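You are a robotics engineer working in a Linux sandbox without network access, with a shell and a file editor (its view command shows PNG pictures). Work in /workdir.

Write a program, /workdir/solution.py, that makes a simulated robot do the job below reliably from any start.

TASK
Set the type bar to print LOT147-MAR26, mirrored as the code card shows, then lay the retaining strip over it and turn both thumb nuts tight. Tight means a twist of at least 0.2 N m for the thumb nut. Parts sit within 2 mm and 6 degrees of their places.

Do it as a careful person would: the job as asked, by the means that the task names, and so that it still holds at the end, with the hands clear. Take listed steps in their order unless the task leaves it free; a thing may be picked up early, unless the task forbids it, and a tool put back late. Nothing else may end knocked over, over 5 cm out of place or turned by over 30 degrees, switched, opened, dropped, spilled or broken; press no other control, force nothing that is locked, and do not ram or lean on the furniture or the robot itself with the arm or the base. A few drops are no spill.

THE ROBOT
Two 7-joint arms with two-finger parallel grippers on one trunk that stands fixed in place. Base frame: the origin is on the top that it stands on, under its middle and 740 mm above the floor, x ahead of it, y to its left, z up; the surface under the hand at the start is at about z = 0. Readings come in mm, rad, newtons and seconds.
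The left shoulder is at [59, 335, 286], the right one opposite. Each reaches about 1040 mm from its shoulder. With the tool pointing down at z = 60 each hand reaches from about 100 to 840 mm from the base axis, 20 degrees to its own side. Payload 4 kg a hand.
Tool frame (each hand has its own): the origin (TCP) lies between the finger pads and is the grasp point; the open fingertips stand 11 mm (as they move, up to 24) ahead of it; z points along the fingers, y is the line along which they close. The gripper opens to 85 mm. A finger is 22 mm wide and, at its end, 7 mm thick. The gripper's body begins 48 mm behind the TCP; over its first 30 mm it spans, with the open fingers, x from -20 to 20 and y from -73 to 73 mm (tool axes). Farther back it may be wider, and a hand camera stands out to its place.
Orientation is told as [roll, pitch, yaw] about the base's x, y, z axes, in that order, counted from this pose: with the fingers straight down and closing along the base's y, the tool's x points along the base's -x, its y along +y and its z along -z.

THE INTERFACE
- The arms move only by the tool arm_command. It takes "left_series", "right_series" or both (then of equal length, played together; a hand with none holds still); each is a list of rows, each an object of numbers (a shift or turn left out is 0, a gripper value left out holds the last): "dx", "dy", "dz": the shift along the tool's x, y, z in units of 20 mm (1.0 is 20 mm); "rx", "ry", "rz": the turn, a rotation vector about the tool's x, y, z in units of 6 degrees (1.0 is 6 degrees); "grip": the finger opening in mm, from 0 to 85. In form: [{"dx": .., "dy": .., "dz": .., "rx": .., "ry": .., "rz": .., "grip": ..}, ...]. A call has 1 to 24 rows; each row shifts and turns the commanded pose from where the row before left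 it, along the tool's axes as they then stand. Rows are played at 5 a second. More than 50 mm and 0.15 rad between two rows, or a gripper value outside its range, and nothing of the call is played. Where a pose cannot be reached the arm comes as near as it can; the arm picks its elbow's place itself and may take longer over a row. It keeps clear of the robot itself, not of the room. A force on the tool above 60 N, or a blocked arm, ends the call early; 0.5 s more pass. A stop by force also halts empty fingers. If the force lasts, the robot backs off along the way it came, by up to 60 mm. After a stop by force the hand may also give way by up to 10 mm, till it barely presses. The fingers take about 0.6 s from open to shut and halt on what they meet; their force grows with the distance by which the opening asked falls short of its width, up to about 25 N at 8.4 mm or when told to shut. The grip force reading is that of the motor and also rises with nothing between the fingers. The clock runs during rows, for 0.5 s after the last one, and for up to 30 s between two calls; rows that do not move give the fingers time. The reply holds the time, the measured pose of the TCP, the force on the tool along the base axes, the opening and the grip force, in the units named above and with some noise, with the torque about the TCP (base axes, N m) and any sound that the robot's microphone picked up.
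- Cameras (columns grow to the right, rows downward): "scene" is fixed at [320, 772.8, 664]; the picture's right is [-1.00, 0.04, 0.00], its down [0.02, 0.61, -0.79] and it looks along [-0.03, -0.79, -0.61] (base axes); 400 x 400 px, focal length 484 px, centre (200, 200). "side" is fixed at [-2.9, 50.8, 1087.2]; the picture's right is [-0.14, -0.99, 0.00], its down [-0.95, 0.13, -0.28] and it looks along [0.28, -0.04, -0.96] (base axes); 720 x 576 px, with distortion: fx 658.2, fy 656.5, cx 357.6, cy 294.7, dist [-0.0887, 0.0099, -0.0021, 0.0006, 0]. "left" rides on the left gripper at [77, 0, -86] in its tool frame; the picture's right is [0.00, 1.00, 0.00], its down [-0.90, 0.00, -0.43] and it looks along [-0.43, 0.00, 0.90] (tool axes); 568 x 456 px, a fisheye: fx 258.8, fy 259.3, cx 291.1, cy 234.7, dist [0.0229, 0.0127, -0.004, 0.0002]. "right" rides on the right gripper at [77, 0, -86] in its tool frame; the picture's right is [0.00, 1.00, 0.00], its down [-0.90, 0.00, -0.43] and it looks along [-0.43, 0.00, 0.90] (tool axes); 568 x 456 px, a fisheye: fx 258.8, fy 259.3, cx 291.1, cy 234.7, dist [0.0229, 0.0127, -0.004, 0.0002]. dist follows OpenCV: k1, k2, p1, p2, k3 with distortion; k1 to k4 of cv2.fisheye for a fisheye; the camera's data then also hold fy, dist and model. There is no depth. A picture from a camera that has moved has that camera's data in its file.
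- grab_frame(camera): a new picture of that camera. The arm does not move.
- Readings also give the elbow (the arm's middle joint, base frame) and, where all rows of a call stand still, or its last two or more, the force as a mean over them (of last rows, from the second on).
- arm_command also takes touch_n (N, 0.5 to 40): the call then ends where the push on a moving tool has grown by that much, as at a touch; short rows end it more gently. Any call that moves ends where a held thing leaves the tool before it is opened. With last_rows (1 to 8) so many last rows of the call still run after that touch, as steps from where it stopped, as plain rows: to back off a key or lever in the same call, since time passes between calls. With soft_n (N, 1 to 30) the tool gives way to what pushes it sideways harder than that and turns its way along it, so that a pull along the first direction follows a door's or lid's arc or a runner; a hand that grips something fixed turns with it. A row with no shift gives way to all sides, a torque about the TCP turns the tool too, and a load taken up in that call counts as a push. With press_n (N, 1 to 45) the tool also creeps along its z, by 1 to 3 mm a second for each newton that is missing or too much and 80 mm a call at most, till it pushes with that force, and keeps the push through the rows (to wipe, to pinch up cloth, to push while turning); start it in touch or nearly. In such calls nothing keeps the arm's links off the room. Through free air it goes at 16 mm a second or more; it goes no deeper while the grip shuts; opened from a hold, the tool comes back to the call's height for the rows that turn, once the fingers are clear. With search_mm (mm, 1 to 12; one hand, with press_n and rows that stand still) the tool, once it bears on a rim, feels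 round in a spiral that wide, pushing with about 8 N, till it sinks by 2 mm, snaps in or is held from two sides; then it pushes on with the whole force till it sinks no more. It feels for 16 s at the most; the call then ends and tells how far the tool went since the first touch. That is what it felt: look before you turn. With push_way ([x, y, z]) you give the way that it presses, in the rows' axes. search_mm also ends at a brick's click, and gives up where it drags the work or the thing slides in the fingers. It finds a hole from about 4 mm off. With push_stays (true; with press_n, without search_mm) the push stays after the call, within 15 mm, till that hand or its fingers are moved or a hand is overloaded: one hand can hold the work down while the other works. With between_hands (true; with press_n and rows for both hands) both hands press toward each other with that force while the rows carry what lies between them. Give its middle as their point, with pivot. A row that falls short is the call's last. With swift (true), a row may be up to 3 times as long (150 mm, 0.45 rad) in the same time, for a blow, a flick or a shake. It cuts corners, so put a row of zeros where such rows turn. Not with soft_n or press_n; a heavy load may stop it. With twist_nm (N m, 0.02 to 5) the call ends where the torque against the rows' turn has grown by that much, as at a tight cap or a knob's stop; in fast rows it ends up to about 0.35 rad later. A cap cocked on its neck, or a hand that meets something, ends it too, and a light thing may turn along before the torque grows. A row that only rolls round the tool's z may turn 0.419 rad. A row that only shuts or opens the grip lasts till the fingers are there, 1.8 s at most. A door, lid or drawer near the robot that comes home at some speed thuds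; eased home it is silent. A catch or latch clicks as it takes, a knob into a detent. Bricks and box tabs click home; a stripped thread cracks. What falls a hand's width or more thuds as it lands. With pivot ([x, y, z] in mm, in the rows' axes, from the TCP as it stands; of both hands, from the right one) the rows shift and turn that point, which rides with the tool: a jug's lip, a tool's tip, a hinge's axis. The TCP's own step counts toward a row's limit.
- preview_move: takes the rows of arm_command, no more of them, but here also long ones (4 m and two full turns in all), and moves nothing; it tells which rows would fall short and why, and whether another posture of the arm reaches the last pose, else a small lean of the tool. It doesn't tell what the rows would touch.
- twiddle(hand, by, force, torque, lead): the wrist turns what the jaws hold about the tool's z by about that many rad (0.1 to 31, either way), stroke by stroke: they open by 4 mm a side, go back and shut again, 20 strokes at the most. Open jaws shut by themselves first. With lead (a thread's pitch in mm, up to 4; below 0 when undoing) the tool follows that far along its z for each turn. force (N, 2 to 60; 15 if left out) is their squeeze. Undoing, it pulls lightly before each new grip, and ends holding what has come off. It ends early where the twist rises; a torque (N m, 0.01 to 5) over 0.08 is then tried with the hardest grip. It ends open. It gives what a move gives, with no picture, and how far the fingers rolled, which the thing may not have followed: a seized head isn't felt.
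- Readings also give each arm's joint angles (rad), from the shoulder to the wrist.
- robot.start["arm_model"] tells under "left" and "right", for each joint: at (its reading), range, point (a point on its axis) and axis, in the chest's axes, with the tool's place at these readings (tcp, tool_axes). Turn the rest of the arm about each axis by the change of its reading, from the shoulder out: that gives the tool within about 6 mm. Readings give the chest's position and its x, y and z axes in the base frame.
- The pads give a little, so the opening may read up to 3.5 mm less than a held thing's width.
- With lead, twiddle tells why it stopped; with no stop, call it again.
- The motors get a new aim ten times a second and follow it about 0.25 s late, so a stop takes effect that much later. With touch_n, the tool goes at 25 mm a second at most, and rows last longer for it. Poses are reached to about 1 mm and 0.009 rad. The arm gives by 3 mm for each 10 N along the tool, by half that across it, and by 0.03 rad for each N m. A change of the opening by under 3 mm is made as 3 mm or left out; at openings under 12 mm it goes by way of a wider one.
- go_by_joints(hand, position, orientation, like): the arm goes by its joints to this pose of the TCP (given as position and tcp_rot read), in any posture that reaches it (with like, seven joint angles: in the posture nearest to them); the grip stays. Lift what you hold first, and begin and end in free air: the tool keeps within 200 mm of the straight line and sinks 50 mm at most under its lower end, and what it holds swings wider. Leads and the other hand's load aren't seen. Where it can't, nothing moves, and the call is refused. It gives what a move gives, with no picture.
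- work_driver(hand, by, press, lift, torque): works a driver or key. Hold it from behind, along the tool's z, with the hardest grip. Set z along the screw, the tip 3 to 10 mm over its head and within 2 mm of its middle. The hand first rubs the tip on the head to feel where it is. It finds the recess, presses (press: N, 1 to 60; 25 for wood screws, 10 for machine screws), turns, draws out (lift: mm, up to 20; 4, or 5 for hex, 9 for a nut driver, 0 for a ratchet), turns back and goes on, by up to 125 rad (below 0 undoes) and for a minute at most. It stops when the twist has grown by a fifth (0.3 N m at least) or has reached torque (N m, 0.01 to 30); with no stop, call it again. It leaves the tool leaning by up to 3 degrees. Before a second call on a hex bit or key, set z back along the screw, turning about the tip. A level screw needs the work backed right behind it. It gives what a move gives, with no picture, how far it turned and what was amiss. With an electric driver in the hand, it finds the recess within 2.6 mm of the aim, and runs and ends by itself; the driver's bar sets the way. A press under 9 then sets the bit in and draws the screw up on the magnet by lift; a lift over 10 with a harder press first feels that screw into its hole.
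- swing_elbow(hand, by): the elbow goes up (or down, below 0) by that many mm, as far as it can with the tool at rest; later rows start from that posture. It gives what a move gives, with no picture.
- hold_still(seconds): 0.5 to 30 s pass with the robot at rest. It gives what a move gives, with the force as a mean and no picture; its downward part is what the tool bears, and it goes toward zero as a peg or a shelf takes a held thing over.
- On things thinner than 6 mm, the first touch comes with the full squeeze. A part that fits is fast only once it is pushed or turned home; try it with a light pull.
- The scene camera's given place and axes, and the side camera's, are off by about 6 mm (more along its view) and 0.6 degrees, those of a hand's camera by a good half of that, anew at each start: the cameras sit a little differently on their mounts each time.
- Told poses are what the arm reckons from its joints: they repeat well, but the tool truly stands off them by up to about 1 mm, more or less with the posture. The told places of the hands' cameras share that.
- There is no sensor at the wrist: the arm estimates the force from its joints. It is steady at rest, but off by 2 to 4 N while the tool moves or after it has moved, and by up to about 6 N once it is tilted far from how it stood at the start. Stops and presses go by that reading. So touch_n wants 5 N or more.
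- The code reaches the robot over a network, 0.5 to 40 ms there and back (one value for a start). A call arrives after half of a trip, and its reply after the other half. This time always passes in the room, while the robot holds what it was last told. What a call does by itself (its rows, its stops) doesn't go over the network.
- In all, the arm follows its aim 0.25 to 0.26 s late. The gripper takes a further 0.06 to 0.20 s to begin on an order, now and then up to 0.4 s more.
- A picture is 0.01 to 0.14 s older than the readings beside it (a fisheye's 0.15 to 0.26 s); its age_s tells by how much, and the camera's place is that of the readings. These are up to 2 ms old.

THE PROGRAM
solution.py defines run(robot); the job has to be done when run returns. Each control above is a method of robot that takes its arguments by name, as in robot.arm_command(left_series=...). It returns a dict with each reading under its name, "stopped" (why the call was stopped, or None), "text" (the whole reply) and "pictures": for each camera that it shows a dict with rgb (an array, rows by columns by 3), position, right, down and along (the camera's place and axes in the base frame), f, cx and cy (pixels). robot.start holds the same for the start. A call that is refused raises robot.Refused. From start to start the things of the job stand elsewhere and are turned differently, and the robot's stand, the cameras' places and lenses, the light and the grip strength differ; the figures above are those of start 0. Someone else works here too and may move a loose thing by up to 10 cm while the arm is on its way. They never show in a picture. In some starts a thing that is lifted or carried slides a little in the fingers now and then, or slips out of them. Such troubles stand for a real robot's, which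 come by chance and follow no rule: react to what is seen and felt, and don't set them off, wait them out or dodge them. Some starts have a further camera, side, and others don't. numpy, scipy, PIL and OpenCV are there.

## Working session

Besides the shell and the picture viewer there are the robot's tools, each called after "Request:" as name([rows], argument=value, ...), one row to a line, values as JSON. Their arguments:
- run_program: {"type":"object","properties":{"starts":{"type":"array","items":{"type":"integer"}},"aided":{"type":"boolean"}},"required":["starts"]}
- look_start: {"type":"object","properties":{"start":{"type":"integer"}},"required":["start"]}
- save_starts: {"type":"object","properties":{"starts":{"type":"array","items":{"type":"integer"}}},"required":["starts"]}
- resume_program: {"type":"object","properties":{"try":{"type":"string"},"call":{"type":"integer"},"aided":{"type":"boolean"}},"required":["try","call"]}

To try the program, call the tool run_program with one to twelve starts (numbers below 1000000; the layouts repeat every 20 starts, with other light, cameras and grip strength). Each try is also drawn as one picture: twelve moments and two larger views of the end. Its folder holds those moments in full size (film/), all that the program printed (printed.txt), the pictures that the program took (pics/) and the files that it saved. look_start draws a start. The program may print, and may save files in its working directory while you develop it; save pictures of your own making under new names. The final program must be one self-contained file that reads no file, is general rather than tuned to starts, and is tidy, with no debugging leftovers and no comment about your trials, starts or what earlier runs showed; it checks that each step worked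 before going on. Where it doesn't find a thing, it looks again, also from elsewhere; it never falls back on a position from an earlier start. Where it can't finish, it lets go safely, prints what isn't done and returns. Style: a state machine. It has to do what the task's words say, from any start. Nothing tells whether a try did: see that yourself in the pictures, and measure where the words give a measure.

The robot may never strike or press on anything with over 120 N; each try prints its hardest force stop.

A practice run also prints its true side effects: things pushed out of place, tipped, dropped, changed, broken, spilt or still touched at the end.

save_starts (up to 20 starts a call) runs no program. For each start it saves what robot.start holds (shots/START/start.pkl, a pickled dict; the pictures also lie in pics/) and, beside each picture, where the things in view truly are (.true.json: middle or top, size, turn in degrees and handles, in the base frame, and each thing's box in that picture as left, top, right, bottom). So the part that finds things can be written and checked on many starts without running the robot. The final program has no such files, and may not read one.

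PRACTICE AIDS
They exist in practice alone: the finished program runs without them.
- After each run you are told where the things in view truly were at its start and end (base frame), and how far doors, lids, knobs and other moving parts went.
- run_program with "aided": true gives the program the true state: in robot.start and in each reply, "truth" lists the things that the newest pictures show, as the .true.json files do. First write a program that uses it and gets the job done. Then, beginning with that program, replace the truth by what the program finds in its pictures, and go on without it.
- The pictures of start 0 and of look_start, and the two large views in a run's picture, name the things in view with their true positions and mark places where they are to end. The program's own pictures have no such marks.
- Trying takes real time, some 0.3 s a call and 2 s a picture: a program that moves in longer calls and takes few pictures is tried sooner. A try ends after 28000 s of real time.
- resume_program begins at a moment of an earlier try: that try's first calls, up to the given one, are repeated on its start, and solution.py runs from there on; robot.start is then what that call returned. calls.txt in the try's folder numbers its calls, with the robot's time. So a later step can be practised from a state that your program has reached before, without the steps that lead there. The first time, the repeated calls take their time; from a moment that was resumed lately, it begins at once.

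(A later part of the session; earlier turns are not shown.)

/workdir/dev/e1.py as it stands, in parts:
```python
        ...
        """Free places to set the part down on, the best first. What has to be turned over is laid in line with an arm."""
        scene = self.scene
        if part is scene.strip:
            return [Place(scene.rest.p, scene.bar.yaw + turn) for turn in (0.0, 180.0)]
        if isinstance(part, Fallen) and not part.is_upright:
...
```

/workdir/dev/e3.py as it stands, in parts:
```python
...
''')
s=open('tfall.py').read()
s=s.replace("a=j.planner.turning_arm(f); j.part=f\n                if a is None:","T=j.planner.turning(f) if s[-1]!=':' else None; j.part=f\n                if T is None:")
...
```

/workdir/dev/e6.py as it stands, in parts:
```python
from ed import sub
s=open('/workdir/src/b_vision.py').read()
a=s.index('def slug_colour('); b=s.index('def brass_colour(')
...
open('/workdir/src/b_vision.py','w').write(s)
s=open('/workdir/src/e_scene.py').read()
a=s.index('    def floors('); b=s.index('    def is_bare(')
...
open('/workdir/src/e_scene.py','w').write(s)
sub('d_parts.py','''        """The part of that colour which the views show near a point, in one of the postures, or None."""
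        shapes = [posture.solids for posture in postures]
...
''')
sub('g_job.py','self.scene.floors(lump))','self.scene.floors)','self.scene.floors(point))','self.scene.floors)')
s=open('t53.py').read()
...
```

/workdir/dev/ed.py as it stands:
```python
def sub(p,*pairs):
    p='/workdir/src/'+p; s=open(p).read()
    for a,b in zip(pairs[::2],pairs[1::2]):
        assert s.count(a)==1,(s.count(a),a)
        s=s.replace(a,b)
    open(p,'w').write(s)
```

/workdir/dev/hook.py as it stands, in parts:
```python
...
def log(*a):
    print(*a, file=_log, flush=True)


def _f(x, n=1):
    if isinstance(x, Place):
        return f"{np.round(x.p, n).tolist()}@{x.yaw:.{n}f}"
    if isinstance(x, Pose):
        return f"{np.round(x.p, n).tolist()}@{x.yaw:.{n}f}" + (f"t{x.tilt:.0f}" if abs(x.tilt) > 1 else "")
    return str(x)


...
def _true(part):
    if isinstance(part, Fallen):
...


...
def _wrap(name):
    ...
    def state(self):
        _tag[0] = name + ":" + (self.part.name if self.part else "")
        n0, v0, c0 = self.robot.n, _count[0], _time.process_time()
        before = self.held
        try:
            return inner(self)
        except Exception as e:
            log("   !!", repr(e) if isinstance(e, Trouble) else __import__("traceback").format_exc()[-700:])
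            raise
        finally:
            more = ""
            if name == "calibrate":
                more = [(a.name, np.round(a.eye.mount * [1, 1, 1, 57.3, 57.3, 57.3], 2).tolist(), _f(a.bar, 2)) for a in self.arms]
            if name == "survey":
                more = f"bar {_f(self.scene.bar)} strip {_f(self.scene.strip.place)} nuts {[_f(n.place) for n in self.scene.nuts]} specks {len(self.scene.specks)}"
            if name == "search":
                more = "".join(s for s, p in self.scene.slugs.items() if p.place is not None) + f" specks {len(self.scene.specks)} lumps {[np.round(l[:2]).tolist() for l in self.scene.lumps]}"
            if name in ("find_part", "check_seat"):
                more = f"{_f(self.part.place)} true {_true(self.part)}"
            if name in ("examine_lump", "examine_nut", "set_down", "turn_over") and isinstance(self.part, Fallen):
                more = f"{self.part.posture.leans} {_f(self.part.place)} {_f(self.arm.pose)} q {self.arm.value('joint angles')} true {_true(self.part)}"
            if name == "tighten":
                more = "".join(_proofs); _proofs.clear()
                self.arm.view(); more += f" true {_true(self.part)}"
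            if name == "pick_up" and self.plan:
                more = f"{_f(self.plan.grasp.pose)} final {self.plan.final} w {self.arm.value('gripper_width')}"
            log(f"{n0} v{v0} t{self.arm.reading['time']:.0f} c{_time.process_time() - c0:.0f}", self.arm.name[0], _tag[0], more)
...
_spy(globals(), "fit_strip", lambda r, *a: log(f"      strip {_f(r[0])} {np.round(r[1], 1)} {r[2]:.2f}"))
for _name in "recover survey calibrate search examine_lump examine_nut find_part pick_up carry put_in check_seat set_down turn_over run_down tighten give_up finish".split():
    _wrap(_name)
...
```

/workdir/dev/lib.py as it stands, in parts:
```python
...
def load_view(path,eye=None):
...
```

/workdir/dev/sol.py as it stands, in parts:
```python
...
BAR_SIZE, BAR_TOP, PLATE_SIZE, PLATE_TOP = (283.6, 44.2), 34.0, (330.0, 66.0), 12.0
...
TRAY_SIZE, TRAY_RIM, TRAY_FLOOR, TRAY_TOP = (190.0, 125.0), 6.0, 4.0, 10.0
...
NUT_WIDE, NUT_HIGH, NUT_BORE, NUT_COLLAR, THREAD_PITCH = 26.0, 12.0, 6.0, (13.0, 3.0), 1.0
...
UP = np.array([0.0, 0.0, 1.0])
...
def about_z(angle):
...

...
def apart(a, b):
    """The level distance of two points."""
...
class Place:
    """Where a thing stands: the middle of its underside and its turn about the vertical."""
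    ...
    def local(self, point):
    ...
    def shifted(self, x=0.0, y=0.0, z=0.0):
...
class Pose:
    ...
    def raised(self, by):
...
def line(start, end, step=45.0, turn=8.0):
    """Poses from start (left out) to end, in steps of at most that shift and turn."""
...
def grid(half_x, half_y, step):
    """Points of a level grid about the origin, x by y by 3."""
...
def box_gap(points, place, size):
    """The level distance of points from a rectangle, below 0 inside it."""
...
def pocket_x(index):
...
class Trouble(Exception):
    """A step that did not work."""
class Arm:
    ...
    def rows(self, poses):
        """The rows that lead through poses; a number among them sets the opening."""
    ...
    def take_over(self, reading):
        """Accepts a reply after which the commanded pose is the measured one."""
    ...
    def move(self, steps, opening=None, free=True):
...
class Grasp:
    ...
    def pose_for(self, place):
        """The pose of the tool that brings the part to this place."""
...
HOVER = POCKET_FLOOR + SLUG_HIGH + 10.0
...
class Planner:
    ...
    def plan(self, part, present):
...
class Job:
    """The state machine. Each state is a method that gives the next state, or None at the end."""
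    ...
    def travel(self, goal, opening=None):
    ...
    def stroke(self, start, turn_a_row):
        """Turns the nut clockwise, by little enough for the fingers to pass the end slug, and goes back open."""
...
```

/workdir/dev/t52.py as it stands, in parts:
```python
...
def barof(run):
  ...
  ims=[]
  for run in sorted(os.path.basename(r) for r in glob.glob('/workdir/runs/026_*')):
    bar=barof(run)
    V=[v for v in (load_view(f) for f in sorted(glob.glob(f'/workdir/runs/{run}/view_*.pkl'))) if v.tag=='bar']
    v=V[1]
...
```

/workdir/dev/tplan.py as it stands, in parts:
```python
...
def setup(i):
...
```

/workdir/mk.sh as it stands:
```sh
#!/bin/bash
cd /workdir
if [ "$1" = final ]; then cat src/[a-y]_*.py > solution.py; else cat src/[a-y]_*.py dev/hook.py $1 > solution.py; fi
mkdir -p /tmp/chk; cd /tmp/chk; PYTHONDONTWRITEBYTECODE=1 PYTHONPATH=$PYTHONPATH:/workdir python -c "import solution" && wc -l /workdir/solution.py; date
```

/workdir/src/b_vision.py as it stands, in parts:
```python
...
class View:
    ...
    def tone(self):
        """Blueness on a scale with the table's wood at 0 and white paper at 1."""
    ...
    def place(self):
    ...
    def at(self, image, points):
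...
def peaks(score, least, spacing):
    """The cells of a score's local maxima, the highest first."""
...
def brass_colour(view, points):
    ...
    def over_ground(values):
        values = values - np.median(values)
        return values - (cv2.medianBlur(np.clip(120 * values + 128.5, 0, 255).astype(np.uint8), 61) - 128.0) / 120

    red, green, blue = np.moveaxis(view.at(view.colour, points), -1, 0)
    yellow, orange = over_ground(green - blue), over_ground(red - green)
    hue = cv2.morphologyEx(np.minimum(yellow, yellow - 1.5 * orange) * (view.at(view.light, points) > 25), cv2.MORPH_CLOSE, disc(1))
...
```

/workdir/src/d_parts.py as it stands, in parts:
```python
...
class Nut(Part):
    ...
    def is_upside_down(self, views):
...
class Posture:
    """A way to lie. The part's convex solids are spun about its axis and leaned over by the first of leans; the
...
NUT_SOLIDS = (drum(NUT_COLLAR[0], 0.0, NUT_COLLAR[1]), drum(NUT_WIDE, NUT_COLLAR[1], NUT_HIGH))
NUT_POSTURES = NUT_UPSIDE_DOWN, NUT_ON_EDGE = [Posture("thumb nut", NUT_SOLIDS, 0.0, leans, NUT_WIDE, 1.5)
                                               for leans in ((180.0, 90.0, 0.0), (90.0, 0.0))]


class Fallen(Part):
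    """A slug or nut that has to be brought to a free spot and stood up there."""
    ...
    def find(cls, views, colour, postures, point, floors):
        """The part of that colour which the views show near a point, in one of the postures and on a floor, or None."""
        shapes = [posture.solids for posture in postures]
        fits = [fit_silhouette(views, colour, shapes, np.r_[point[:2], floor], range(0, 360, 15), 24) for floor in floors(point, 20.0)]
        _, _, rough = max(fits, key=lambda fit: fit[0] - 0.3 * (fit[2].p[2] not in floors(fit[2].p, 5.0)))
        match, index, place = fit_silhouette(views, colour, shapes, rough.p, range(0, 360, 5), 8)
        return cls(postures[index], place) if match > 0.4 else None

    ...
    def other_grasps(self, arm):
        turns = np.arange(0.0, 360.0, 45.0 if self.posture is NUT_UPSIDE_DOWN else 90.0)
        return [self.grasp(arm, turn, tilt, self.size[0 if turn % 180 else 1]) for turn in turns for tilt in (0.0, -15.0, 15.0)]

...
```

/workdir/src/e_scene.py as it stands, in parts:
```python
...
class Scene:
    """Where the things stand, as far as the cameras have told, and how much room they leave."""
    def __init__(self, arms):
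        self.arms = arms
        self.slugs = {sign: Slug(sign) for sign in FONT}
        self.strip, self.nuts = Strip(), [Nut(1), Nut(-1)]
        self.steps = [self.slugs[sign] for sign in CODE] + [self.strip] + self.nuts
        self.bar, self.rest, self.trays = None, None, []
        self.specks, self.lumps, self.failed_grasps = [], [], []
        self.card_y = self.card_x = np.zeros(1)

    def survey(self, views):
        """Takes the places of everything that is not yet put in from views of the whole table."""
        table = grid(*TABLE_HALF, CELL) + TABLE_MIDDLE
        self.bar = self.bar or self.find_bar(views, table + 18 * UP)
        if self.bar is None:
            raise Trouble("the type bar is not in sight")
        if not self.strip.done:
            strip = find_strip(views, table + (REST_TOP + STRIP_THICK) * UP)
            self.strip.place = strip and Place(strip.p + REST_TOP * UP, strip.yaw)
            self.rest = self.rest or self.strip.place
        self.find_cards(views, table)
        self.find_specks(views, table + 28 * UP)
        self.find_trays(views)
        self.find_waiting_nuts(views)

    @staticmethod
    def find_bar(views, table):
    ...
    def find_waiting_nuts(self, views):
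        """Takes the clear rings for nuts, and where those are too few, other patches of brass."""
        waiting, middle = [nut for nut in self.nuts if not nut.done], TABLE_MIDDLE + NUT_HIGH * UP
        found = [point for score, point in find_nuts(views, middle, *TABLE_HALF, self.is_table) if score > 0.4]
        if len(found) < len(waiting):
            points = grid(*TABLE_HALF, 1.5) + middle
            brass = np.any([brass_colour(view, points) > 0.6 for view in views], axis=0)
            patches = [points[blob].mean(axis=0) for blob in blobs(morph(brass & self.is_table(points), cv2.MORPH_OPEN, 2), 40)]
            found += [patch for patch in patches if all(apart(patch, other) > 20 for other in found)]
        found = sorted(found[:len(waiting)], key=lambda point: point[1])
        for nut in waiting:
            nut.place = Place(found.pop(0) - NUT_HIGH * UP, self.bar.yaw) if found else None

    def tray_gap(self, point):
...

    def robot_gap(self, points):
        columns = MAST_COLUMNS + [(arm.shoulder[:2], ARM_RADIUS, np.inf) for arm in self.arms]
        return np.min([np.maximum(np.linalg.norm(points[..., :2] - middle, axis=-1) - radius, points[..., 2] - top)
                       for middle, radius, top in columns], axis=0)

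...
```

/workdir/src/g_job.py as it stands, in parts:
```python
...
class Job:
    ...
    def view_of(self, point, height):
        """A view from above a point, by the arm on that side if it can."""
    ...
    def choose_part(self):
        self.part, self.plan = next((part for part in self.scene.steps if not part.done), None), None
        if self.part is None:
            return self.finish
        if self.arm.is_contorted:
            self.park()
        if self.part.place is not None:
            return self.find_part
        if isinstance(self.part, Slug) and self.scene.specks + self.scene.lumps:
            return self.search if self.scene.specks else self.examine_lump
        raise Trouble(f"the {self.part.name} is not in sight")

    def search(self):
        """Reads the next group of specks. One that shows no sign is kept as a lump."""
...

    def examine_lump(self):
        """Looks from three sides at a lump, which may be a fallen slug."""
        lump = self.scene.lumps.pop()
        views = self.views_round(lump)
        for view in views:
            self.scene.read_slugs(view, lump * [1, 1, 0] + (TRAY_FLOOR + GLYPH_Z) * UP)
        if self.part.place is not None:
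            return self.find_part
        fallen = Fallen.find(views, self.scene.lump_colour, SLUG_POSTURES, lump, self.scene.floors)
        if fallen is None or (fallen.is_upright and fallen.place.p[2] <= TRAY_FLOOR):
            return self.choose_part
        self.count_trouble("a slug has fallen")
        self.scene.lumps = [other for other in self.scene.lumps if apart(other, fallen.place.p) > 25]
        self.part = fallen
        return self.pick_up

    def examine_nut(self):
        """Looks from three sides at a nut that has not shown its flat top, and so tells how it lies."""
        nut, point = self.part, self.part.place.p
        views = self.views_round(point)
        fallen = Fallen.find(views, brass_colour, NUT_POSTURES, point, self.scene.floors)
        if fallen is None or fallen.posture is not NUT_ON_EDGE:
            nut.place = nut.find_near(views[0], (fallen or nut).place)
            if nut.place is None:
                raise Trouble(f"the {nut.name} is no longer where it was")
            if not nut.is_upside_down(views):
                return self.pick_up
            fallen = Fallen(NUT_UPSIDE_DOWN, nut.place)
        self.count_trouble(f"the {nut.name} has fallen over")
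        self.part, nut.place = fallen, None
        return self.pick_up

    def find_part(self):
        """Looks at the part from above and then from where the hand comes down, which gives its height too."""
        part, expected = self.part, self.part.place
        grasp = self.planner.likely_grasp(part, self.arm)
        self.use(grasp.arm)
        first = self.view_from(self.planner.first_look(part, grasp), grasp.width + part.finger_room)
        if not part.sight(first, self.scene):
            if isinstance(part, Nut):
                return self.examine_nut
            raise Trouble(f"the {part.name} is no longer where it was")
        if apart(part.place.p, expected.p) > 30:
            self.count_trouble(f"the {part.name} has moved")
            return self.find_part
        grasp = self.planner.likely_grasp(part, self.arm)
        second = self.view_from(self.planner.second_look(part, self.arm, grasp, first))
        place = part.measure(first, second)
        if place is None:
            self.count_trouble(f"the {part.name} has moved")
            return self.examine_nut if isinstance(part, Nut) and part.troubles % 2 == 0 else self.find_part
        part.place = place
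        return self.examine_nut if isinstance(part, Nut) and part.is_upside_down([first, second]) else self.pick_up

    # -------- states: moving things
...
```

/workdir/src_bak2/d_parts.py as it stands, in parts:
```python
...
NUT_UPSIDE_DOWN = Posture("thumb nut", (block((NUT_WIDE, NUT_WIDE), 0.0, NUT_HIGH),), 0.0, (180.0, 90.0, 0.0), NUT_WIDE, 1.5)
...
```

View /workdir/v/onbar2.png

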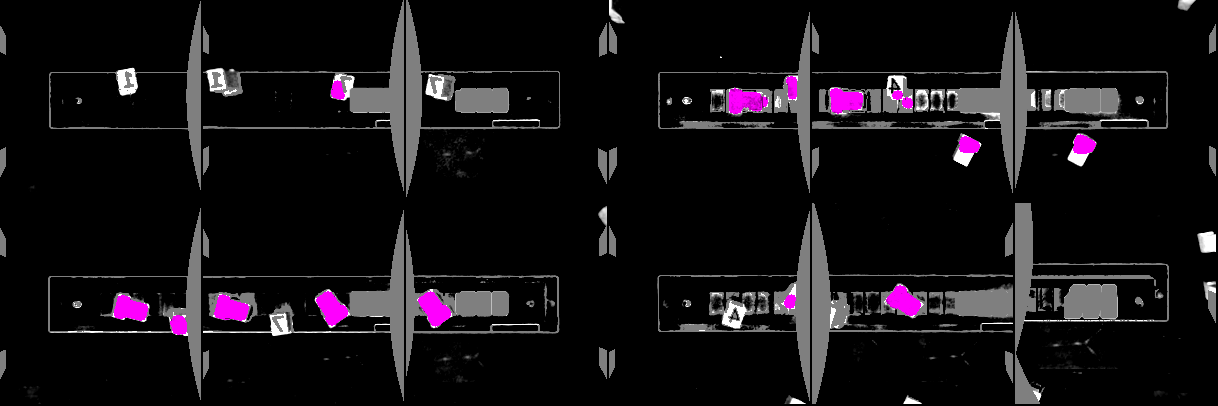

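```bash
cd /workdir/dev; cat > e7.py <<'EOF'
from ed import sub
sub('b_vision.py','''        values = values - np.median(values)
        return values - (cv2.medianBlur(np.clip(120 * values + 128.5, 0, 255).astype(np.uint8), 61) - 128.0) / 120

    red, green, blue = np.moveaxis(view.at(view.colour, points), -1, 0)
''','''        values = values - np.median(values[is_wood])
        return values - (cv2.medianBlur(np.clip(120 * values * is_wood + 128.5, 0, 255).astype(np.uint8), 61) - 128.0) / 120

    tone, (red, green, blue) = view.at(view.tone, points), np.moveaxis(view.at(view.colour, points), -1, 0)
    is_wood = tone <= max(0.5, tone.min())
''')
sub('d_parts.py','if match > 0.4 else None','if match > 0.3 else None',
'''NUT_POSTURES = NUT_UPSIDE_DOWN, NUT_ON_EDGE = [Posture("thumb nut", NUT_SOLIDS, 0.0, leans, NUT_WIDE, 1.5)
                                               for leans in ((180.0, 90.0, 0.0), (90.0, 0.0))]
''','''NUT_UPSIDE_DOWN, NUT_ON_EDGE, NUT_UPRIGHT = [Posture("thumb nut", NUT_SOLIDS, 0.0, leans, NUT_WIDE, 1.5)
                                             for leans in ((180.0, 90.0, 0.0), (90.0, 0.0), (0.0,))]
''','''45.0 if self.posture is NUT_UPSIDE_DOWN else 90.0)''','''45.0 if self.posture in (NUT_UPSIDE_DOWN, NUT_UPRIGHT) else 90.0)''')
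sub('e_scene.py','''        self.specks, self.lumps, self.failed_grasps = [], [], []
''','''        self.specks, self.lumps, self.failed_grasps, self.is_bar_searched = [], [], [], False
''','''        self.find_waiting_nuts(views)
''','''        self.find_waiting_nuts(views)
        self.is_bar_searched = False
''','''        for nut in waiting:
            nut.place = Place(found.pop(0) - NUT_HIGH * UP, self.bar.yaw) if found else None
''','''        for nut in reversed(waiting):
            nut.place = Place(found.pop() - NUT_HIGH * UP, self.bar.yaw) if found else None
''','''    def robot_gap(self, points):
''','''    def patches_on_bar(self, views, colour):
        """The middles of the patches of that colour on the bar and beside it, the clearest first; seated nuts are left out."""
        found, points = [], grid(200, 200, 1.0) + self.bar.p + 45 * UP
        for view in views:
            is_near = (box_gap(points, self.bar, PLATE_SIZE) < 20) & (np.linalg.norm((points - view.place)[..., :2], axis=-1) < 110)
            score = cv2.GaussianBlur(np.maximum(colour(view, points), 0), (0, 0), 5) * is_near
            found += [(score[cell], points[cell]) for cell in peaks(score, 0.45, 25)]
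        seated, patches = [nut.place.p for nut in self.nuts if nut.done], []
        for _, point in sorted(found, key=lambda pair: -pair[0]):
            if all(apart(point, other) > 22 for other in seated + patches):
                patches.append(point)
        return patches

    def robot_gap(self, points):
''')
sub('g_job.py','''        raise Trouble(f"the {self.part.name} is not in sight")

''','''        if isinstance(self.part, Strip) or self.scene.is_bar_searched:
            raise Trouble(f"the {self.part.name} is not in sight")
        return self.search_bar

''','''    def examine_lump(self):
''','''    def search_bar(self):
        """Looks along the bar, onto which a slug or nut that is nowhere else may have dropped."""
        scene, scene.is_bar_searched = self.scene, True
        views = [view for view in (self.view_of(scene.bar.point([x, 0.0, 0.0]), 130.0) for x in (-110.0, 0.0, 110.0)) if view]
        if isinstance(self.part, Slug):
            scene.lumps += reversed(scene.patches_on_bar(views, scene.lump_colour)[:3])
            return self.choose_part
        for patch in scene.patches_on_bar(views, brass_colour):
            self.part.place = Place(patch, scene.bar.yaw)
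            return self.examine_nut
        return self.choose_part

    def examine_lump(self):
''','''        fallen = Fallen.find(views, brass_colour, NUT_POSTURES, point, self.scene.floors)
        if fallen is None or fallen.posture is not NUT_ON_EDGE:
''','''        fallen = Fallen.find(views, brass_colour, (NUT_UPRIGHT, NUT_ON_EDGE), point, self.scene.floors)
        if fallen is None or (fallen.is_upright and fallen.place.p[2] <= TRAY_FLOOR):
''','''f"the {nut.name} has fallen over"''','''f"the {nut.name} has fallen"''',
'''        return self.examine_nut if isinstance(part, Nut) and part.is_upside_down([first, second]) else self.pick_up
''','''        is_odd = isinstance(part, Nut) and (place.p[2] > TRAY_FLOOR + 1 or part.is_upside_down([first, second]))
        return self.examine_nut if is_odd else self.pick_up
''')
s=open('/workdir/src/g_job.py').read()
s=s.replace("        scene, scene.is_bar_searched = self.scene, True\n","        scene = self.scene\n        scene.is_bar_searched = True\n")
open('/workdir/src/g_job.py','w').write(s)
s=open('hook.py').read()
s=s.replace("calibrate search examine_lump","calibrate search search_bar examine_lump").replace('if name == "search":','if name in ("search", "search_bar"):')
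open('hook.py','w').write(s)
s=open('tfall.py').read().replace("NUT_POSTURES","[NUT_UPSIDE_DOWN,NUT_ON_EDGE]"); open('tfall.py','w').write(s)
EOF
python e7.py; cat > t54.py <<'EOF'
from t52 import *
from tplan import setup
for run in sorted(os.path.basename(r) for r in glob.glob('/workdir/runs/026_*')):
    bar=barof(run); sc=Scene(setup(0).arms); sc.bar=bar
    for n,sg in enumerate('LOT'): sc.slugs[sg].place=bar.shifted(pocket_x(n),0,22); sc.slugs[sg].done=True
    A=[load_view(f) for f in sorted(glob.glob(f'/workdir/runs/{run}/view_*.pkl'))]
    V=[v for v in A if v.tag=='bar'][:3]
    print(run,[np.round(p[:2]).tolist() for p in sc.patches_on_bar(V,sc.lump_colour)],'brass',[np.round(p[:2]).tolist() for p in sc.patches_on_bar(V,brass_colour)])
EOF
python t54.py; cat t44.py | head -40; cat t46.py | head -30
```

```text
026_start71 [[275.0, -85.0], [284.0, 28.0]] brass [[318.0, -86.0]]
026_start72 [[264.0, 20.0], [218.0, -117.0], [280.0, -33.0]] brass [[309.0, 22.0]]
026_start73 [[258.0, -80.0], [261.0, 26.0], [244.0, -29.0]] brass []
026_start74 [[217.0, -42.0], [198.0, 29.0]] brass [[210.0, -232.0]]
from lib import *
import glob,re,time
mk=lambda:Scene([types.SimpleNamespace(shoulder=np.array([59,s*335,286.])) for s in (1,-1)])
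L=lambda run,i:load_view(f'/workdir/runs/{run}/view_{i:03d}.pkl')
for ids in ((108,113,114),(114,),(119,),(119,124)):
    V=[L('022_start102',i) for i in ids]
    f=Fallen.find(V,brass_colour,NUT_POSTURES,np.array([170,-255,0.]),[0.0])
    print(ids,f and (f.posture.leans,f.place.p,f.place.yaw,[round(float(fit_silhouette(V,brass_colour,[p.solids],f.place.p,range(0,360,5),6)[0]),2) for p in NUT_POSTURES]))
for run in sorted(glob.glob('/workdir/runs/02[012]_*')):
    run=run.split('/')[-1]; log=open(f'/workdir/runs/{run}/log.txt').read()
    m=re.search(r'v(\d+).*find_part:retaining strip \[(.*?)\]@(\S+)',log)
    if m:
        i=int(m[1]); s=Strip(); s.place=Place(np.array(eval(m[2]))+[5,5,0],-90); s.sight(L(run,i),None); r=s.place
        f,sl,sh=fit_strip([L(run,i),L(run,i+1)],r,(3,3,4,2,8,3),4); p=s.measure(L(run,i),L(run,i+1))
        print(run,np.round(r.p,1),np.round(f.p,1),np.round(sl,1),round(sh,2),p.is_flat,p.p[2],end=' ')
    m=re.search(r'v(\d+).*check_seat:retaining strip \[(.*?)\]@(\S+)',log)
    if m: print(Strip().sits_at(L(run,int(m[1])),Place(np.array(eval(m[2])),float(m[3]))),end=' ')
    m=re.search(r'v(\d+).*find_part:right thumb nut \[(.*?)\]@(\S+)',log)
    if m:
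        V=[L(run,int(m[1])+k) for k in (0,1)]; p=np.array(eval(m[2])); f=Fallen.find(V,brass_colour,NUT_POSTURES,p+[5,-4,0],[0.0])
        print(f and (f.posture.leans[0],np.round(f.place.p-p)),[round(float(fit_silhouette(V,brass_colour,[q.solids],p,range(0,360,15),6)[0]),2) for q in NUT_POSTURES],end='')
    print()
from lib import *
import glob,re,time
mk=lambda:Scene([types.SimpleNamespace(shoulder=np.array([59,s*335,286.])) for s in (1,-1)])
L=lambda run,i:load_view(f'/workdir/runs/{run}/view_{i:03d}.pkl')
ims=[]
for run in sorted(glob.glob('/workdir/runs/02[12]_*'))+['x/022_start102b']:
    run=run.split('/')[-1]; b=run[-1]=='b'; run=run.rstrip('b')
    V=[L(run,i) for i in range(2,6)]; sc=mk(); t=time.time(); sc.survey(V)
    if b: V=[L(run,i) for i in range(120,124)]; sc.strip.done=True
    points = grid(*TABLE_HALF, 1.5) + TABLE_MIDDLE + NUT_HIGH * UP
    brass = np.any([brass_colour(view, points) > 0.6 for view in V], axis=0)
    P=[(np.round(points[blob].mean(axis=0)[:2]).astype(int).tolist(),int(blob.sum())) for blob in blobs(morph(brass & sc.is_table(points), cv2.MORPH_OPEN, 2), 40)]
    print(run,np.round(sc.strip.place.p),[np.round(n.place.p[:2]).astype(int).tolist() for n in sc.nuts],P)
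```

```bash
cd /workdir/dev; python - <<'EOF'
from ed import sub
sub('e_scene.py','''the clearest first; seated nuts are left out."""''','''the clearest first, without known nuts."""''',
'''        seated, patches = [nut.place.p for nut in self.nuts if nut.done], []
''','''        known, patches = [nut.place.p for nut in self.nuts if nut.place is not None], []
''','other in seated + patches','other in known + patches')
EOF
cat > exg.py <<'EOF'


_begin, _carry = Job.begin, Job.carry
_rng = np.random.default_rng(int(abs(__import__("time").time() * 1000)) % 100000)
_dropped = {}
_DROPS = {"slug 1": 1, "slug 4": 1, "right thumb nut": 2, "left thumb nut": 1}
_COUNT = 5
MOST_TROUBLES = 40


def _b(self):
    s = self.scene.steps
    self.scene.steps = s[:_COUNT] + s[-3:]
    return _begin(self)


def _c(self):
    part, arm = self.part, self.arm
    if _dropped.get(part.name, 0) >= _DROPS.get(part.name, 0):
        return _carry(self)
    _dropped[part.name] = _dropped.get(part.name, 0) + 1
    at = arm.bar.local(self.plan.target.p)[0]
    if isinstance(part, Slug):
        x, y, turn = _rng.uniform(-100, at + 5), _rng.uniform(-20, 20), 25
    elif isinstance(part, Nut):
        x, y, turn = np.sign(at) * _rng.uniform(50, 130), _rng.uniform(-16, 16), 25
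    else:
        x, y, turn = _rng.uniform(-8, 8), _rng.uniform(-8, 35), 4
    spot = Place(arm.bar.point([x, y, HOVER]), self.plan.target.yaw + _rng.uniform(-turn, turn))
    self.travel(self.held.pose_for(spot))
    log("   DROP at", _f(spot))
    d = about_z(_rng.uniform(0, 360)) @ [_rng.uniform(0, 4), 0, 0]
    a = arm.pose
    arm.opening = self.held.width + 16
    arm.take_over(self.robot.arm_command(**{f"{arm.name}_series": [dict(r, grip=arm.opening) for r in arm.rows([replace(a, p=a.p + d * k) for k in (1, 2, 3)])]}))
    arm.view()
    log("   lies", _true(part))
    raise Trouble("dropped on purpose")


def _skip(self):
    nut = self.part
    self.held = None
    start = self.arm.pose
    for _ in range(3):
        self.stroke(start, 23.5)
    self.arm.move(line(start, start.raised(35.0), 15.0))
    nut.place, nut.done = self.plan.target, True
    return self.choose_part


Job.begin, Job.carry, Job.run_down = _b, _c, _skip
EOF
sed -i 's/NUT_POSTURES/(NUT_UPRIGHT,NUT_ON_EDGE)/g; s/,\[0.0\])/,lambda *a:[0.0])/g' t44.py; python t44.py | cut -c1-200; python t46.py | cut -c1-220; python tplan.py | grep -c '!!'; cd ..; ./mk.sh dev/exg.py
```

```text
(108, 113, 114) ((90.0, 0.0), array([ 166., -255.,    0.]), 225, [0.43, 0.75])
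(114,) ((90.0, 0.0), array([ 167., -255.,    0.]), 225, [0.35, 0.67])
(119,) ((90.0, 0.0), array([ 160., -258.,    0.]), 270, [0.1, 0.66])
(119, 124) ((90.0, 0.0), array([ 161., -258.,    0.]), 270, [0.11, 0.66])
020_start60 [ 3.939e+02 -3.000e-01  1.180e+01] [394.2  -0.   11.7] [ 1.2 -0.3] 0.94 True 12.0 True (0.0, array([ 1., -1.,  0.])) [0.84, 0.56]
020_start61 [446.  -98.6  12.2] [445.8 -98.9  12.6] [ 0.2 -0. ] 0.96 True 12.0 True (0.0, array([1., 0., 0.])) [0.79, 0.57]


021_start60 [393.7  -0.6  11.4] [ 3.941e+02 -3.000e-01  1.230e+01] [ 1.3 -0.2] 0.89 True 12.0 True (0.0, array([1., 0., 0.])) [0.82, 0.6]


021_start66 [ 4.442e+02 -2.000e-01  1.190e+01] [444.7  -0.   11.8] [ 1.4 -0.2] 0.84 True 12.0 True None [0.17, -0.02]
022_start100 [394.7  -0.4  11.3] [ 3.95e+02 -3.00e-01  1.20e+01] [ 1.4 -0. ] 1.0 True 12.0 True (0.0, array([1., 0., 0.])) [0.84, 0.58]
022_start101 [ 444.8 -100.9    9.1] [ 444.7 -100.3   12.1] [ 0.7 -0.4] 0.83 True 12.0 True (0.0, array([1., 0., 0.])) [0.84, 0.58]
022_start102 [444.7 -50.1  12.6] [444.8 -50.4  12.4] [ 0.8 -0.2] 0.94 True 12.0 True (0.0, array([0., 0., 0.])) [0.71, 0.57]
022_start103 [394.7 -50.9  12. ] [394.9 -50.4  12.4] [ 1.7 -0.1] 1.0 True 12.0 True (0.0, array([0., 0., 0.])) [0.56, 0.4]
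022_start104 [444.6 -50.8  11.9] [444.8 -50.6  11.9] [ 0.3 -0.3] 0.96 True 12.0 True None [0.21, 0.18]
022_start105 [ 394.2 -101.6   10.6] [ 394.4 -100.1   11.8] [-0.2 -0.5] 0.91 True 12.0 True (0.0, array([0., 1., 0.])) [0.68, 0.57]
022_start106 [ 4.457e+02 -3.000e-01  9.200e+00] [445.3   0.5  12. ] [ 0.2 -0.2] 0.67 True 12.0 False (0.0, array([0., 0., 0.])) [0.59, 0.41]
022_start107 [395.4  50.4  12. ] [395.5  50.   12.2] [ 0.7 -0.2] 0.9 True 12.0 True None [0.22, 0.23]
022_start108 [ 445.2 -100.    11.8] [445.2 -99.8  12. ] [ 0.2 -0.1] 0.96 True 12.0 True (0.0, array([0., 0., 0.])) [0.38, 0.36]
022_start109 [444.4 -49.6  11.5] [444.9 -49.6  11.6] [ 1.  -0.1] 0.97 True 12.0 True (0.0, array([0., 0., 0.])) [0.81, 0.58]
021_start60 [392.   0.  12.] [[472, -124], [298, 27]] [([472, -125], 273)]
021_start63 [394. -53.  12.] [[295, -74], [154, 48]] [([293, -77], 275)]
021_start64 [445. -50.  12.] [[152, -182], [217, 207]] [([155, -182], 317), ([217, 209], 41)]
021_start66 [446.   0.  12.] [[349, 94], [314, 249]] [([354, 93], 127)]
022_start100 [394.  -2.  12.] [[474, -123], [304, 21]] [([473, -122], 287), ([311, 19], 113)]
022_start101 [ 441. -105.   12.] [[480, -280], [379, -86]] [([480, -279], 329), ([378, -84], 307)]
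022_start102 [440. -51.  12.] [[242, -267], [181, -249]] [([180, -247], 282), ([244, -267], 275)]
022_start103 [396. -50.  12.] [[294, -72], [148, 46]] [([293, -77], 290)]
022_start104 [443. -54.  12.] [[168, -204], [220, 210]] [([155, -193], 222)]
022_start105 [ 392. -103.   12.] [[308, -180], [424, 81]] [([422, 80], 344), ([309, -179], 311), ([631, 557], 86)]
022_start106 [442.  -1.  12.] [[344, 92], [307, 246]] [([346, 92], 217)]
022_start107 [399.  50.  12.] [[294, 22], [464, 255]] [([464, 254], 315)]
022_start108 [444. -99.  12.] [[220, -338], [380, -10]] [([223, -339], 311), ([380, -11], 284)]
022_start109 [444. -51.  12.] [[517, -92], [514, 69]] [([517, -98], 488), ([514, 62], 465)]
022_start102 [440. -51.  12.] [[242, -267], [181, -249]] [([161, -258], 225)]
0
2135 /workdir/solution.py
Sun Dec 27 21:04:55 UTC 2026
```

Request:
run_program(starts=[75,76,77,78], aided=true)

```text
start 75: the program ran to its end; ended at 2027 s after 880 calls; force stops 0; side effects: none; picture: runs/027_start75/film.png
truly, at the start (base frame, mm): letter l slug middle [283.0, -347.0, 21.0], turned -92.0 degrees; letter o slug middle [225.0, -342.0, 21.0], turned -99.0 degrees; letter t slug middle [309.0, 190.0, 21.0], turned 89.0 degrees; figure one slug middle [366.0, 144.0, 21.0], turned -91.0 degrees; figure four slug middle [217.0, -429.0, 21.0], turned -97.0 degrees; figure seven slug middle [311.0, 234.0, 21.0], turned -96.0 degrees; dash slug middle [370.0, 276.0, 21.0], turned -87.0 degrees; letter m slug middle [367.0, 188.0, 21.0], turned -96.0 degrees; letter a slug middle [312.0, 278.0, 21.0], turned -89.0 degrees; letter r slug middle [286.0, -303.0, 21.0], turned 90.0 degrees; figure two slug middle [229.0, -298.0, 21.0], turned 88.0 degrees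; figure six slug middle [369.0, 232.0, 21.0], turned -89.0 degrees; retaining strip middle [395.0, -50.0, 16.0], turned -90.0 degrees; thumb nut middle [460.0, -12.0, 6.0], turned -125.0 degrees; thumb nut middle [285.0, -109.0, 6.0], turned 68.0 degrees; code card middle [621.0, 174.0, 133.0], turned -97.0 degrees
truly, at the end (base frame, mm): letter l slug middle [215.0, -143.0, 39.0], turned -90.0 degrees; letter o slug middle [215.0, -126.0, 39.0], turned -90.0 degrees; letter t slug middle [215.0, -109.0, 39.0], turned -90.0 degrees; figure one slug middle [215.0, -93.0, 39.0], turned -90.0 degrees; figure four slug middle [66.0, 45.0, 7.0], turned -151.0 degrees; figure seven slug middle [311.0, 234.0, 21.0], turned -96.0 degrees; dash slug middle [370.0, 276.0, 21.0], turned -87.0 degrees; letter m slug middle [367.0, 188.0, 21.0], turned -96.0 degrees; letter a slug middle [312.0, 278.0, 21.0], turned -89.0 degrees; letter r slug middle [286.0, -303.0, 21.0], turned 90.0 degrees; figure two slug middle [229.0, -298.0, 21.0], turned 88.0 degrees; figure six slug middle [369.0, 232.0, 21.0], turned -89.0 degrees; retaining strip middle [395.0, -50.0, 16.0], turned -90.0 degrees; thumb nut middle [460.0, -12.0, 6.0], turned -125.0 degrees; thumb nut middle [285.0, -109.0, 6.0], turned 68.0 degrees; figure five slug middle [279.0, -391.0, 21.0], turned -99.0 degrees
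dropped on purpose
the slug 1 is not in its place
a slug has fallen
dropped on purpose
the slug 4 is not in its place
the left hand has no free way
a slug has fallen
no hand can take the fallen slug
the left hand has no free way
a slug has fallen
no hand can take the fallen slug
the left hand has no free way
a slug has fallen
no hand can take the fallen slug
the left hand has no free way
a slug has fallen
no hand can take the fallen slug
a slug has fallen
no hand can take the fallen slug
a slug has fallen
no hand can take the fallen slug
a slug has fallen
no hand can take the fallen slug
the left hand has no free way
a slug has fallen
no hand can take the fallen slug
the left hand has no free way
a slug has fallen
no hand can take the fallen slug
the left hand has no free way
a slug has fallen
no hand can take the fallen slug
the left hand has no free way
a slug has fallen
no hand can take the fallen slug
the left hand has no free way
a slug has fallen
no hand can take the fallen slug
the left hand has no free way
a slug has fallen
no hand can take the fallen slug
Not done: the slug 4 is not in place, the retaining strip is not in place, the right thumb nut is not in place, the left thumb nut is not in place

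start 76: the program ran to its end; ended at 1178 s after 485 calls; force stops 21, the hardest at 100 N; side effects: none; picture: runs/027_start76/film.png
truly, at the start (base frame, mm): letter l slug middle [264.0, -249.0, 21.0], turned -75.0 degrees; letter o slug middle [208.0, -262.0, 21.0], turned -82.0 degrees; letter t slug middle [297.0, 244.0, 21.0], turned 87.0 degrees; figure one slug middle [352.0, 196.0, 21.0], turned -93.0 degrees; figure four slug middle [226.0, -348.0, 21.0], turned -80.0 degrees; figure seven slug middle [301.0, 288.0, 21.0], turned -98.0 degrees; dash slug middle [362.0, 328.0, 21.0], turned -89.0 degrees; letter m slug middle [355.0, 240.0, 21.0], turned -98.0 degrees; letter a slug middle [304.0, 332.0, 21.0], turned -91.0 degrees; letter r slug middle [255.0, -206.0, 21.0], turned 107.0 degrees; figure two slug middle [198.0, -219.0, 21.0], turned 105.0 degrees; figure six slug middle [359.0, 284.0, 21.0], turned -91.0 degrees; retaining strip middle [345.0, 0.0, 16.0], turned -90.0 degrees; thumb nut middle [169.0, 223.0, 6.0], turned -84.0 degrees; thumb nut middle [269.0, -133.0, 6.0], turned -68.0 degrees; type leaflet middle [529.0, -253.0, 133.0], turned -88.0 degrees
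truly, at the end (base frame, mm): letter l slug middle [264.0, -249.0, 21.0], turned -75.0 degrees; letter o slug middle [208.0, -262.0, 21.0], turned -82.0 degrees; letter t slug middle [297.0, 244.0, 21.0], turned 87.0 degrees; figure one slug middle [352.0, 196.0, 21.0], turned -93.0 degrees; figure four slug middle [226.0, -348.0, 21.0], turned -80.0 degrees; figure seven slug middle [301.0, 288.0, 21.0], turned -98.0 degrees; dash slug middle [362.0, 328.0, 21.0], turned -89.0 degrees; letter m slug middle [355.0, 240.0, 21.0], turned -98.0 degrees; letter a slug middle [304.0, 332.0, 21.0], turned -91.0 degrees; letter r slug middle [255.0, -206.0, 21.0], turned 107.0 degrees; figure two slug middle [198.0, -219.0, 21.0], turned 105.0 degrees; figure six slug middle [359.0, 284.0, 21.0], turned -91.0 degrees; retaining strip middle [345.0, 0.0, 16.0], turned -90.0 degrees; thumb nut middle [169.0, 223.0, 6.0], turned -84.0 degrees; thumb nut middle [269.0, -133.0, 6.0], turned -68.0 degrees; four pack middle [605.0, -620.0, 51.0], turned -90.0 degrees
 stop); the commanded pose is now the measured one
the right hand has no free way
the left hand was stopped: stopped in row 14 (left hand): the force on the tool passed its limit at 88 N (the readings are from after the stop); the commanded pose is now the measured one
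the right hand has no free way
the left hand was stopped: stopped in row 14 (left hand): the force on the tool passed its limit at 87 N (the readings are from after the stop); the commanded pose is now the measured one
the right hand has no free way
the left hand was stopped: stopped in row 14 (left hand): the force on the tool passed its limit at 97 N (the readings are from after the stop); the commanded pose is now the measured one
the right hand has no free way
the left hand was stopped: stopped in row 14 (left hand): the force on the tool passed its limit at 72 N (the readings are from after the stop); the commanded pose is now the measured one
the right hand has no free way
the left hand was stopped: stopped in row 14 (left hand): the force on the tool passed its limit at 93 N (the readings are from after the stop); the commanded pose is now the measured one
the right hand has no free way
the left hand was stopped: stopped in row 14 (left hand): the force on the tool passed its limit at 88 N (the readings are from after the stop); the commanded pose is now the measured one
the right hand has no free way
the left hand was stopped: stopped in row 14 (left hand): the force on the tool passed its limit at 86 N (the readings are from after the stop); the commanded pose is now the measured one
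the right hand has no free way
the left hand was stopped: stopped in row 14 (left hand): the force on the tool passed its limit at 98 N (the readings are from after the stop); the commanded pose is now the measured one
the right hand has no free way
the left hand was stopped: stopped in row 14 (left hand): the force on the tool passed its limit at 98 N (the readings are from after the stop); the commanded pose is now the measured one
the right hand has no free way
the left hand was stopped: stopped in row 14 (left hand): the force on the tool passed its limit at 90 N (the readings are from after the stop); the commanded pose is now the measured one
Not done: the slug L is not in place, the slug O is not in place, the slug T is not in place, the slug 1 is not in place, the slug 4 is not in place, the retaining strip is not in place, the right thumb nut is not in place, the left thumb nut is not in place

start 77: the program ran to its end; ended at 2106 s after 1121 calls; force stops 0; side effects: none; picture: runs/027_start77/film.png
truly, at the start (base frame, mm): letter l slug middle [397.0, -327.0, 21.0], turned -72.0 degrees; letter o slug middle [341.0, -342.0, 21.0], turned -79.0 degrees; letter t slug middle [278.0, 203.0, 21.0], turned 106.0 degrees; figure one slug middle [346.0, 175.0, 21.0], turned -74.0 degrees; figure four slug middle [364.0, -427.0, 21.0], turned -77.0 degrees; figure seven slug middle [267.0, 246.0, 21.0], turned -79.0 degrees; dash slug middle [312.0, 303.0, 21.0], turned -70.0 degrees; letter m slug middle [334.0, 218.0, 21.0], turned -79.0 degrees; letter a slug middle [256.0, 288.0, 21.0], turned -72.0 degrees; letter r slug middle [385.0, -284.0, 21.0], turned 110.0 degrees; figure two slug middle [329.0, -300.0, 21.0],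 turned 108.0 degrees; figure six slug middle [323.0, 261.0, 21.0], turned -72.0 degrees; retaining strip middle [445.0, -50.0, 16.0], turned -90.0 degrees; thumb nut middle [372.0, 78.0, 6.0], turned 166.0 degrees; thumb nut middle [515.0, -326.0, 6.0], turned -42.0 degrees; code card middle [654.0, 161.0, 133.0], turned -104.0 degrees
truly, at the end (base frame, mm): letter l slug middle [265.0, -143.0, 39.0], turned -90.0 degrees; letter o slug middle [265.0, -127.0, 39.0], turned -90.0 degrees; letter t slug middle [265.0, -109.0, 39.0], turned -90.0 degrees; figure one slug middle [265.0, -93.0, 39.0], turned -90.0 degrees; figure four slug middle [265.0, -75.0, 39.0], turned -90.0 degrees; figure seven slug middle [267.0, 246.0, 21.0], turned -79.0 degrees; dash slug middle [312.0, 303.0, 21.0], turned -70.0 degrees; letter m slug middle [334.0, 218.0, 21.0], turned -79.0 degrees; letter a slug middle [256.0, 288.0, 21.0], turned -72.0 degrees; letter r slug middle [385.0, -284.0, 21.0], turned 110.0 degrees; figure two slug middle [329.0, -300.0, 21.0], turned 108.0 degrees; figure six slug middle [323.0, 261.0, 21.0], turned -72.0 degrees; retaining strip middle [265.0, -49.0, 38.0], turned -90.0 degrees; thumb nut middle [265.0, -174.0, 54.0], turned -9.0 degrees; thumb nut middle [531.0, -42.0, 6.0], turned -28.0 degrees; letter f slug middle [352.0, -384.0, 21.0], turned -74.0 degrees
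dropped on purpose
the slug 1 is not in its place
a slug has fallen
dropped on purpose
the slug 4 is not in its place
a slug has fallen
dropped on purpose
the right thumb nut is not in its place
the right thumb nut has moved
the right thumb nut has moved
the right thumb nut has moved
dropped on purpose
the right thumb nut is not in its place
the right thumb nut is no longer where it was
the right thumb nut is no longer where it was
the right thumb nut is no longer where it was
the right thumb nut is no longer where it was
the right thumb nut is no longer where it was
the right thumb nut is no longer where it was
the right thumb nut is no longer where it was
the right thumb nut has fallen
the fingers did not close on the fallen thumb nut
the right thumb nut has fallen
the right thumb nut has fallen
no hand can take the left thumb nut
no hand can take the left thumb nut
the fingers touched something beside the left thumb nut
no hand can take the left thumb nut
no hand can take the left thumb nut
the fingers touched something beside the left thumb nut
no hand can take the left thumb nut
no hand can take the left thumb nut
no hand can take the left thumb nut
no hand can take the left thumb nut
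no hand can take the left thumb nut
no hand can take the left thumb nut
no hand can take the left thumb nut
no hand can take the left thumb nut
no hand can take the left thumb nut
no hand can take the left thumb nut
no hand can take the left thumb nut
Not done: the left thumb nut is not in place

start 78: the program ran to its end; ended at 3310 s after 1508 calls; force stops 0; side effects: none; picture: runs/027_start78/film.png
truly, at the start (base frame, mm): letter l slug middle [339.0, -234.0, 21.0], turned -65.0 degrees; letter o slug middle [285.0, -255.0, 21.0], turned -72.0 degrees; letter t slug middle [381.0, 280.0, 21.0], turned 91.0 degrees; figure one slug middle [439.0, 236.0, 21.0], turned -89.0 degrees; figure four slug middle [318.0, -337.0, 21.0], turned -70.0 degrees; figure seven slug middle [381.0, 324.0, 21.0], turned -94.0 degrees; dash slug middle [439.0, 368.0, 21.0], turned -85.0 degrees; letter m slug middle [439.0, 280.0, 21.0], turned -94.0 degrees; letter a slug middle [381.0, 368.0, 21.0], turned -87.0 degrees; letter r slug middle [322.0, -193.0, 21.0], turned 117.0 degrees; figure two slug middle [268.0, -215.0, 21.0], turned 115.0 degrees; figure six slug middle [439.0, 324.0, 21.0], turned -87.0 degrees; retaining strip middle [445.0, 50.0, 16.0], turned -90.0 degrees; thumb nut middle [287.0, 280.0, 6.0], turned -137.0 degrees; thumb nut middle [342.0, 109.0, 6.0], turned -165.0 degrees; code card middle [634.0, 264.0, 133.0], turned -85.0 degrees
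truly, at the end (base frame, mm): letter l slug middle [265.0, -44.0, 39.0], turned -91.0 degrees; letter o slug middle [265.0, -26.0, 39.0], turned -90.0 degrees; letter t slug middle [265.0, -10.0, 39.0], turned -90.0 degrees; figure one slug middle [273.0, 48.0, 51.0], turned -86.0 degrees; figure four slug middle [318.0, -337.0, 21.0], turned -70.0 degrees; figure seven slug middle [381.0, 324.0, 21.0], turned -94.0 degrees; dash slug middle [439.0, 368.0, 21.0], turned -85.0 degrees; letter m slug middle [439.0, 280.0, 21.0], turned -94.0 degrees; letter a slug middle [381.0, 368.0, 21.0], turned -87.0 degrees; letter r slug middle [322.0, -193.0, 21.0], turned 117.0 degrees; figure two slug middle [268.0, -215.0, 21.0], turned 115.0 degrees; figure six slug middle [439.0, 324.0, 21.0], turned -87.0 degrees; retaining strip middle [445.0, 50.0, 16.0], turned -90.0 degrees; thumb nut middle [287.0, 280.0, 6.0], turned -137.0 degrees; thumb nut middle [342.0, 109.0, 6.0], turned -165.0 degrees; letter f slug middle [301.0, -296.0, 21.0], turned -67.0 degrees
dropped on purpose
the slug 1 is not in its place
the slug 1 is not in sight
the slug 1 is not in sight
the slug 1 is not in sight
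the slug 1 is not in sight
the slug 1 is not in sight
the slug 1 is not in sight
the slug 1 is not in sight
the slug 1 is not in sight
the slug 1 is not in sight
the slug 1 is not in sight
the slug 1 is not in sight
the slug 1 is not in sight
the slug 1 is not in sight
the slug 1 is not in sight
the slug 1 is not in sight
the slug 1 is not in sight
the slug 1 is not in sight
the slug 1 is not in sight
the slug 1 is not in sight
the slug 1 is not in sight
the slug 1 is not in sight
the slug 1 is not in sight
the slug 1 is not in sight
the slug 1 is not in sight
the slug 1 is not in sight
the slug 1 is not in sight
the slug 1 is not in sight
the slug 1 is not in sight
the slug 1 is not in sight
the slug 1 is not in sight
the slug 1 is not in sight
the slug 1 is not in sight
the slug 1 is not in sight
the slug 1 is not in sight
the slug 1 is not in sight
the slug 1 is not in sight
the slug 1 is not in sight
the slug 1 is not in sight
the slug 1 is not in sight
Not done: the slug 1 is not in place, the slug 4 is not in place, the retaining strip is not in place, the right thumb nut is not in place, the left thumb nut is not in place
```

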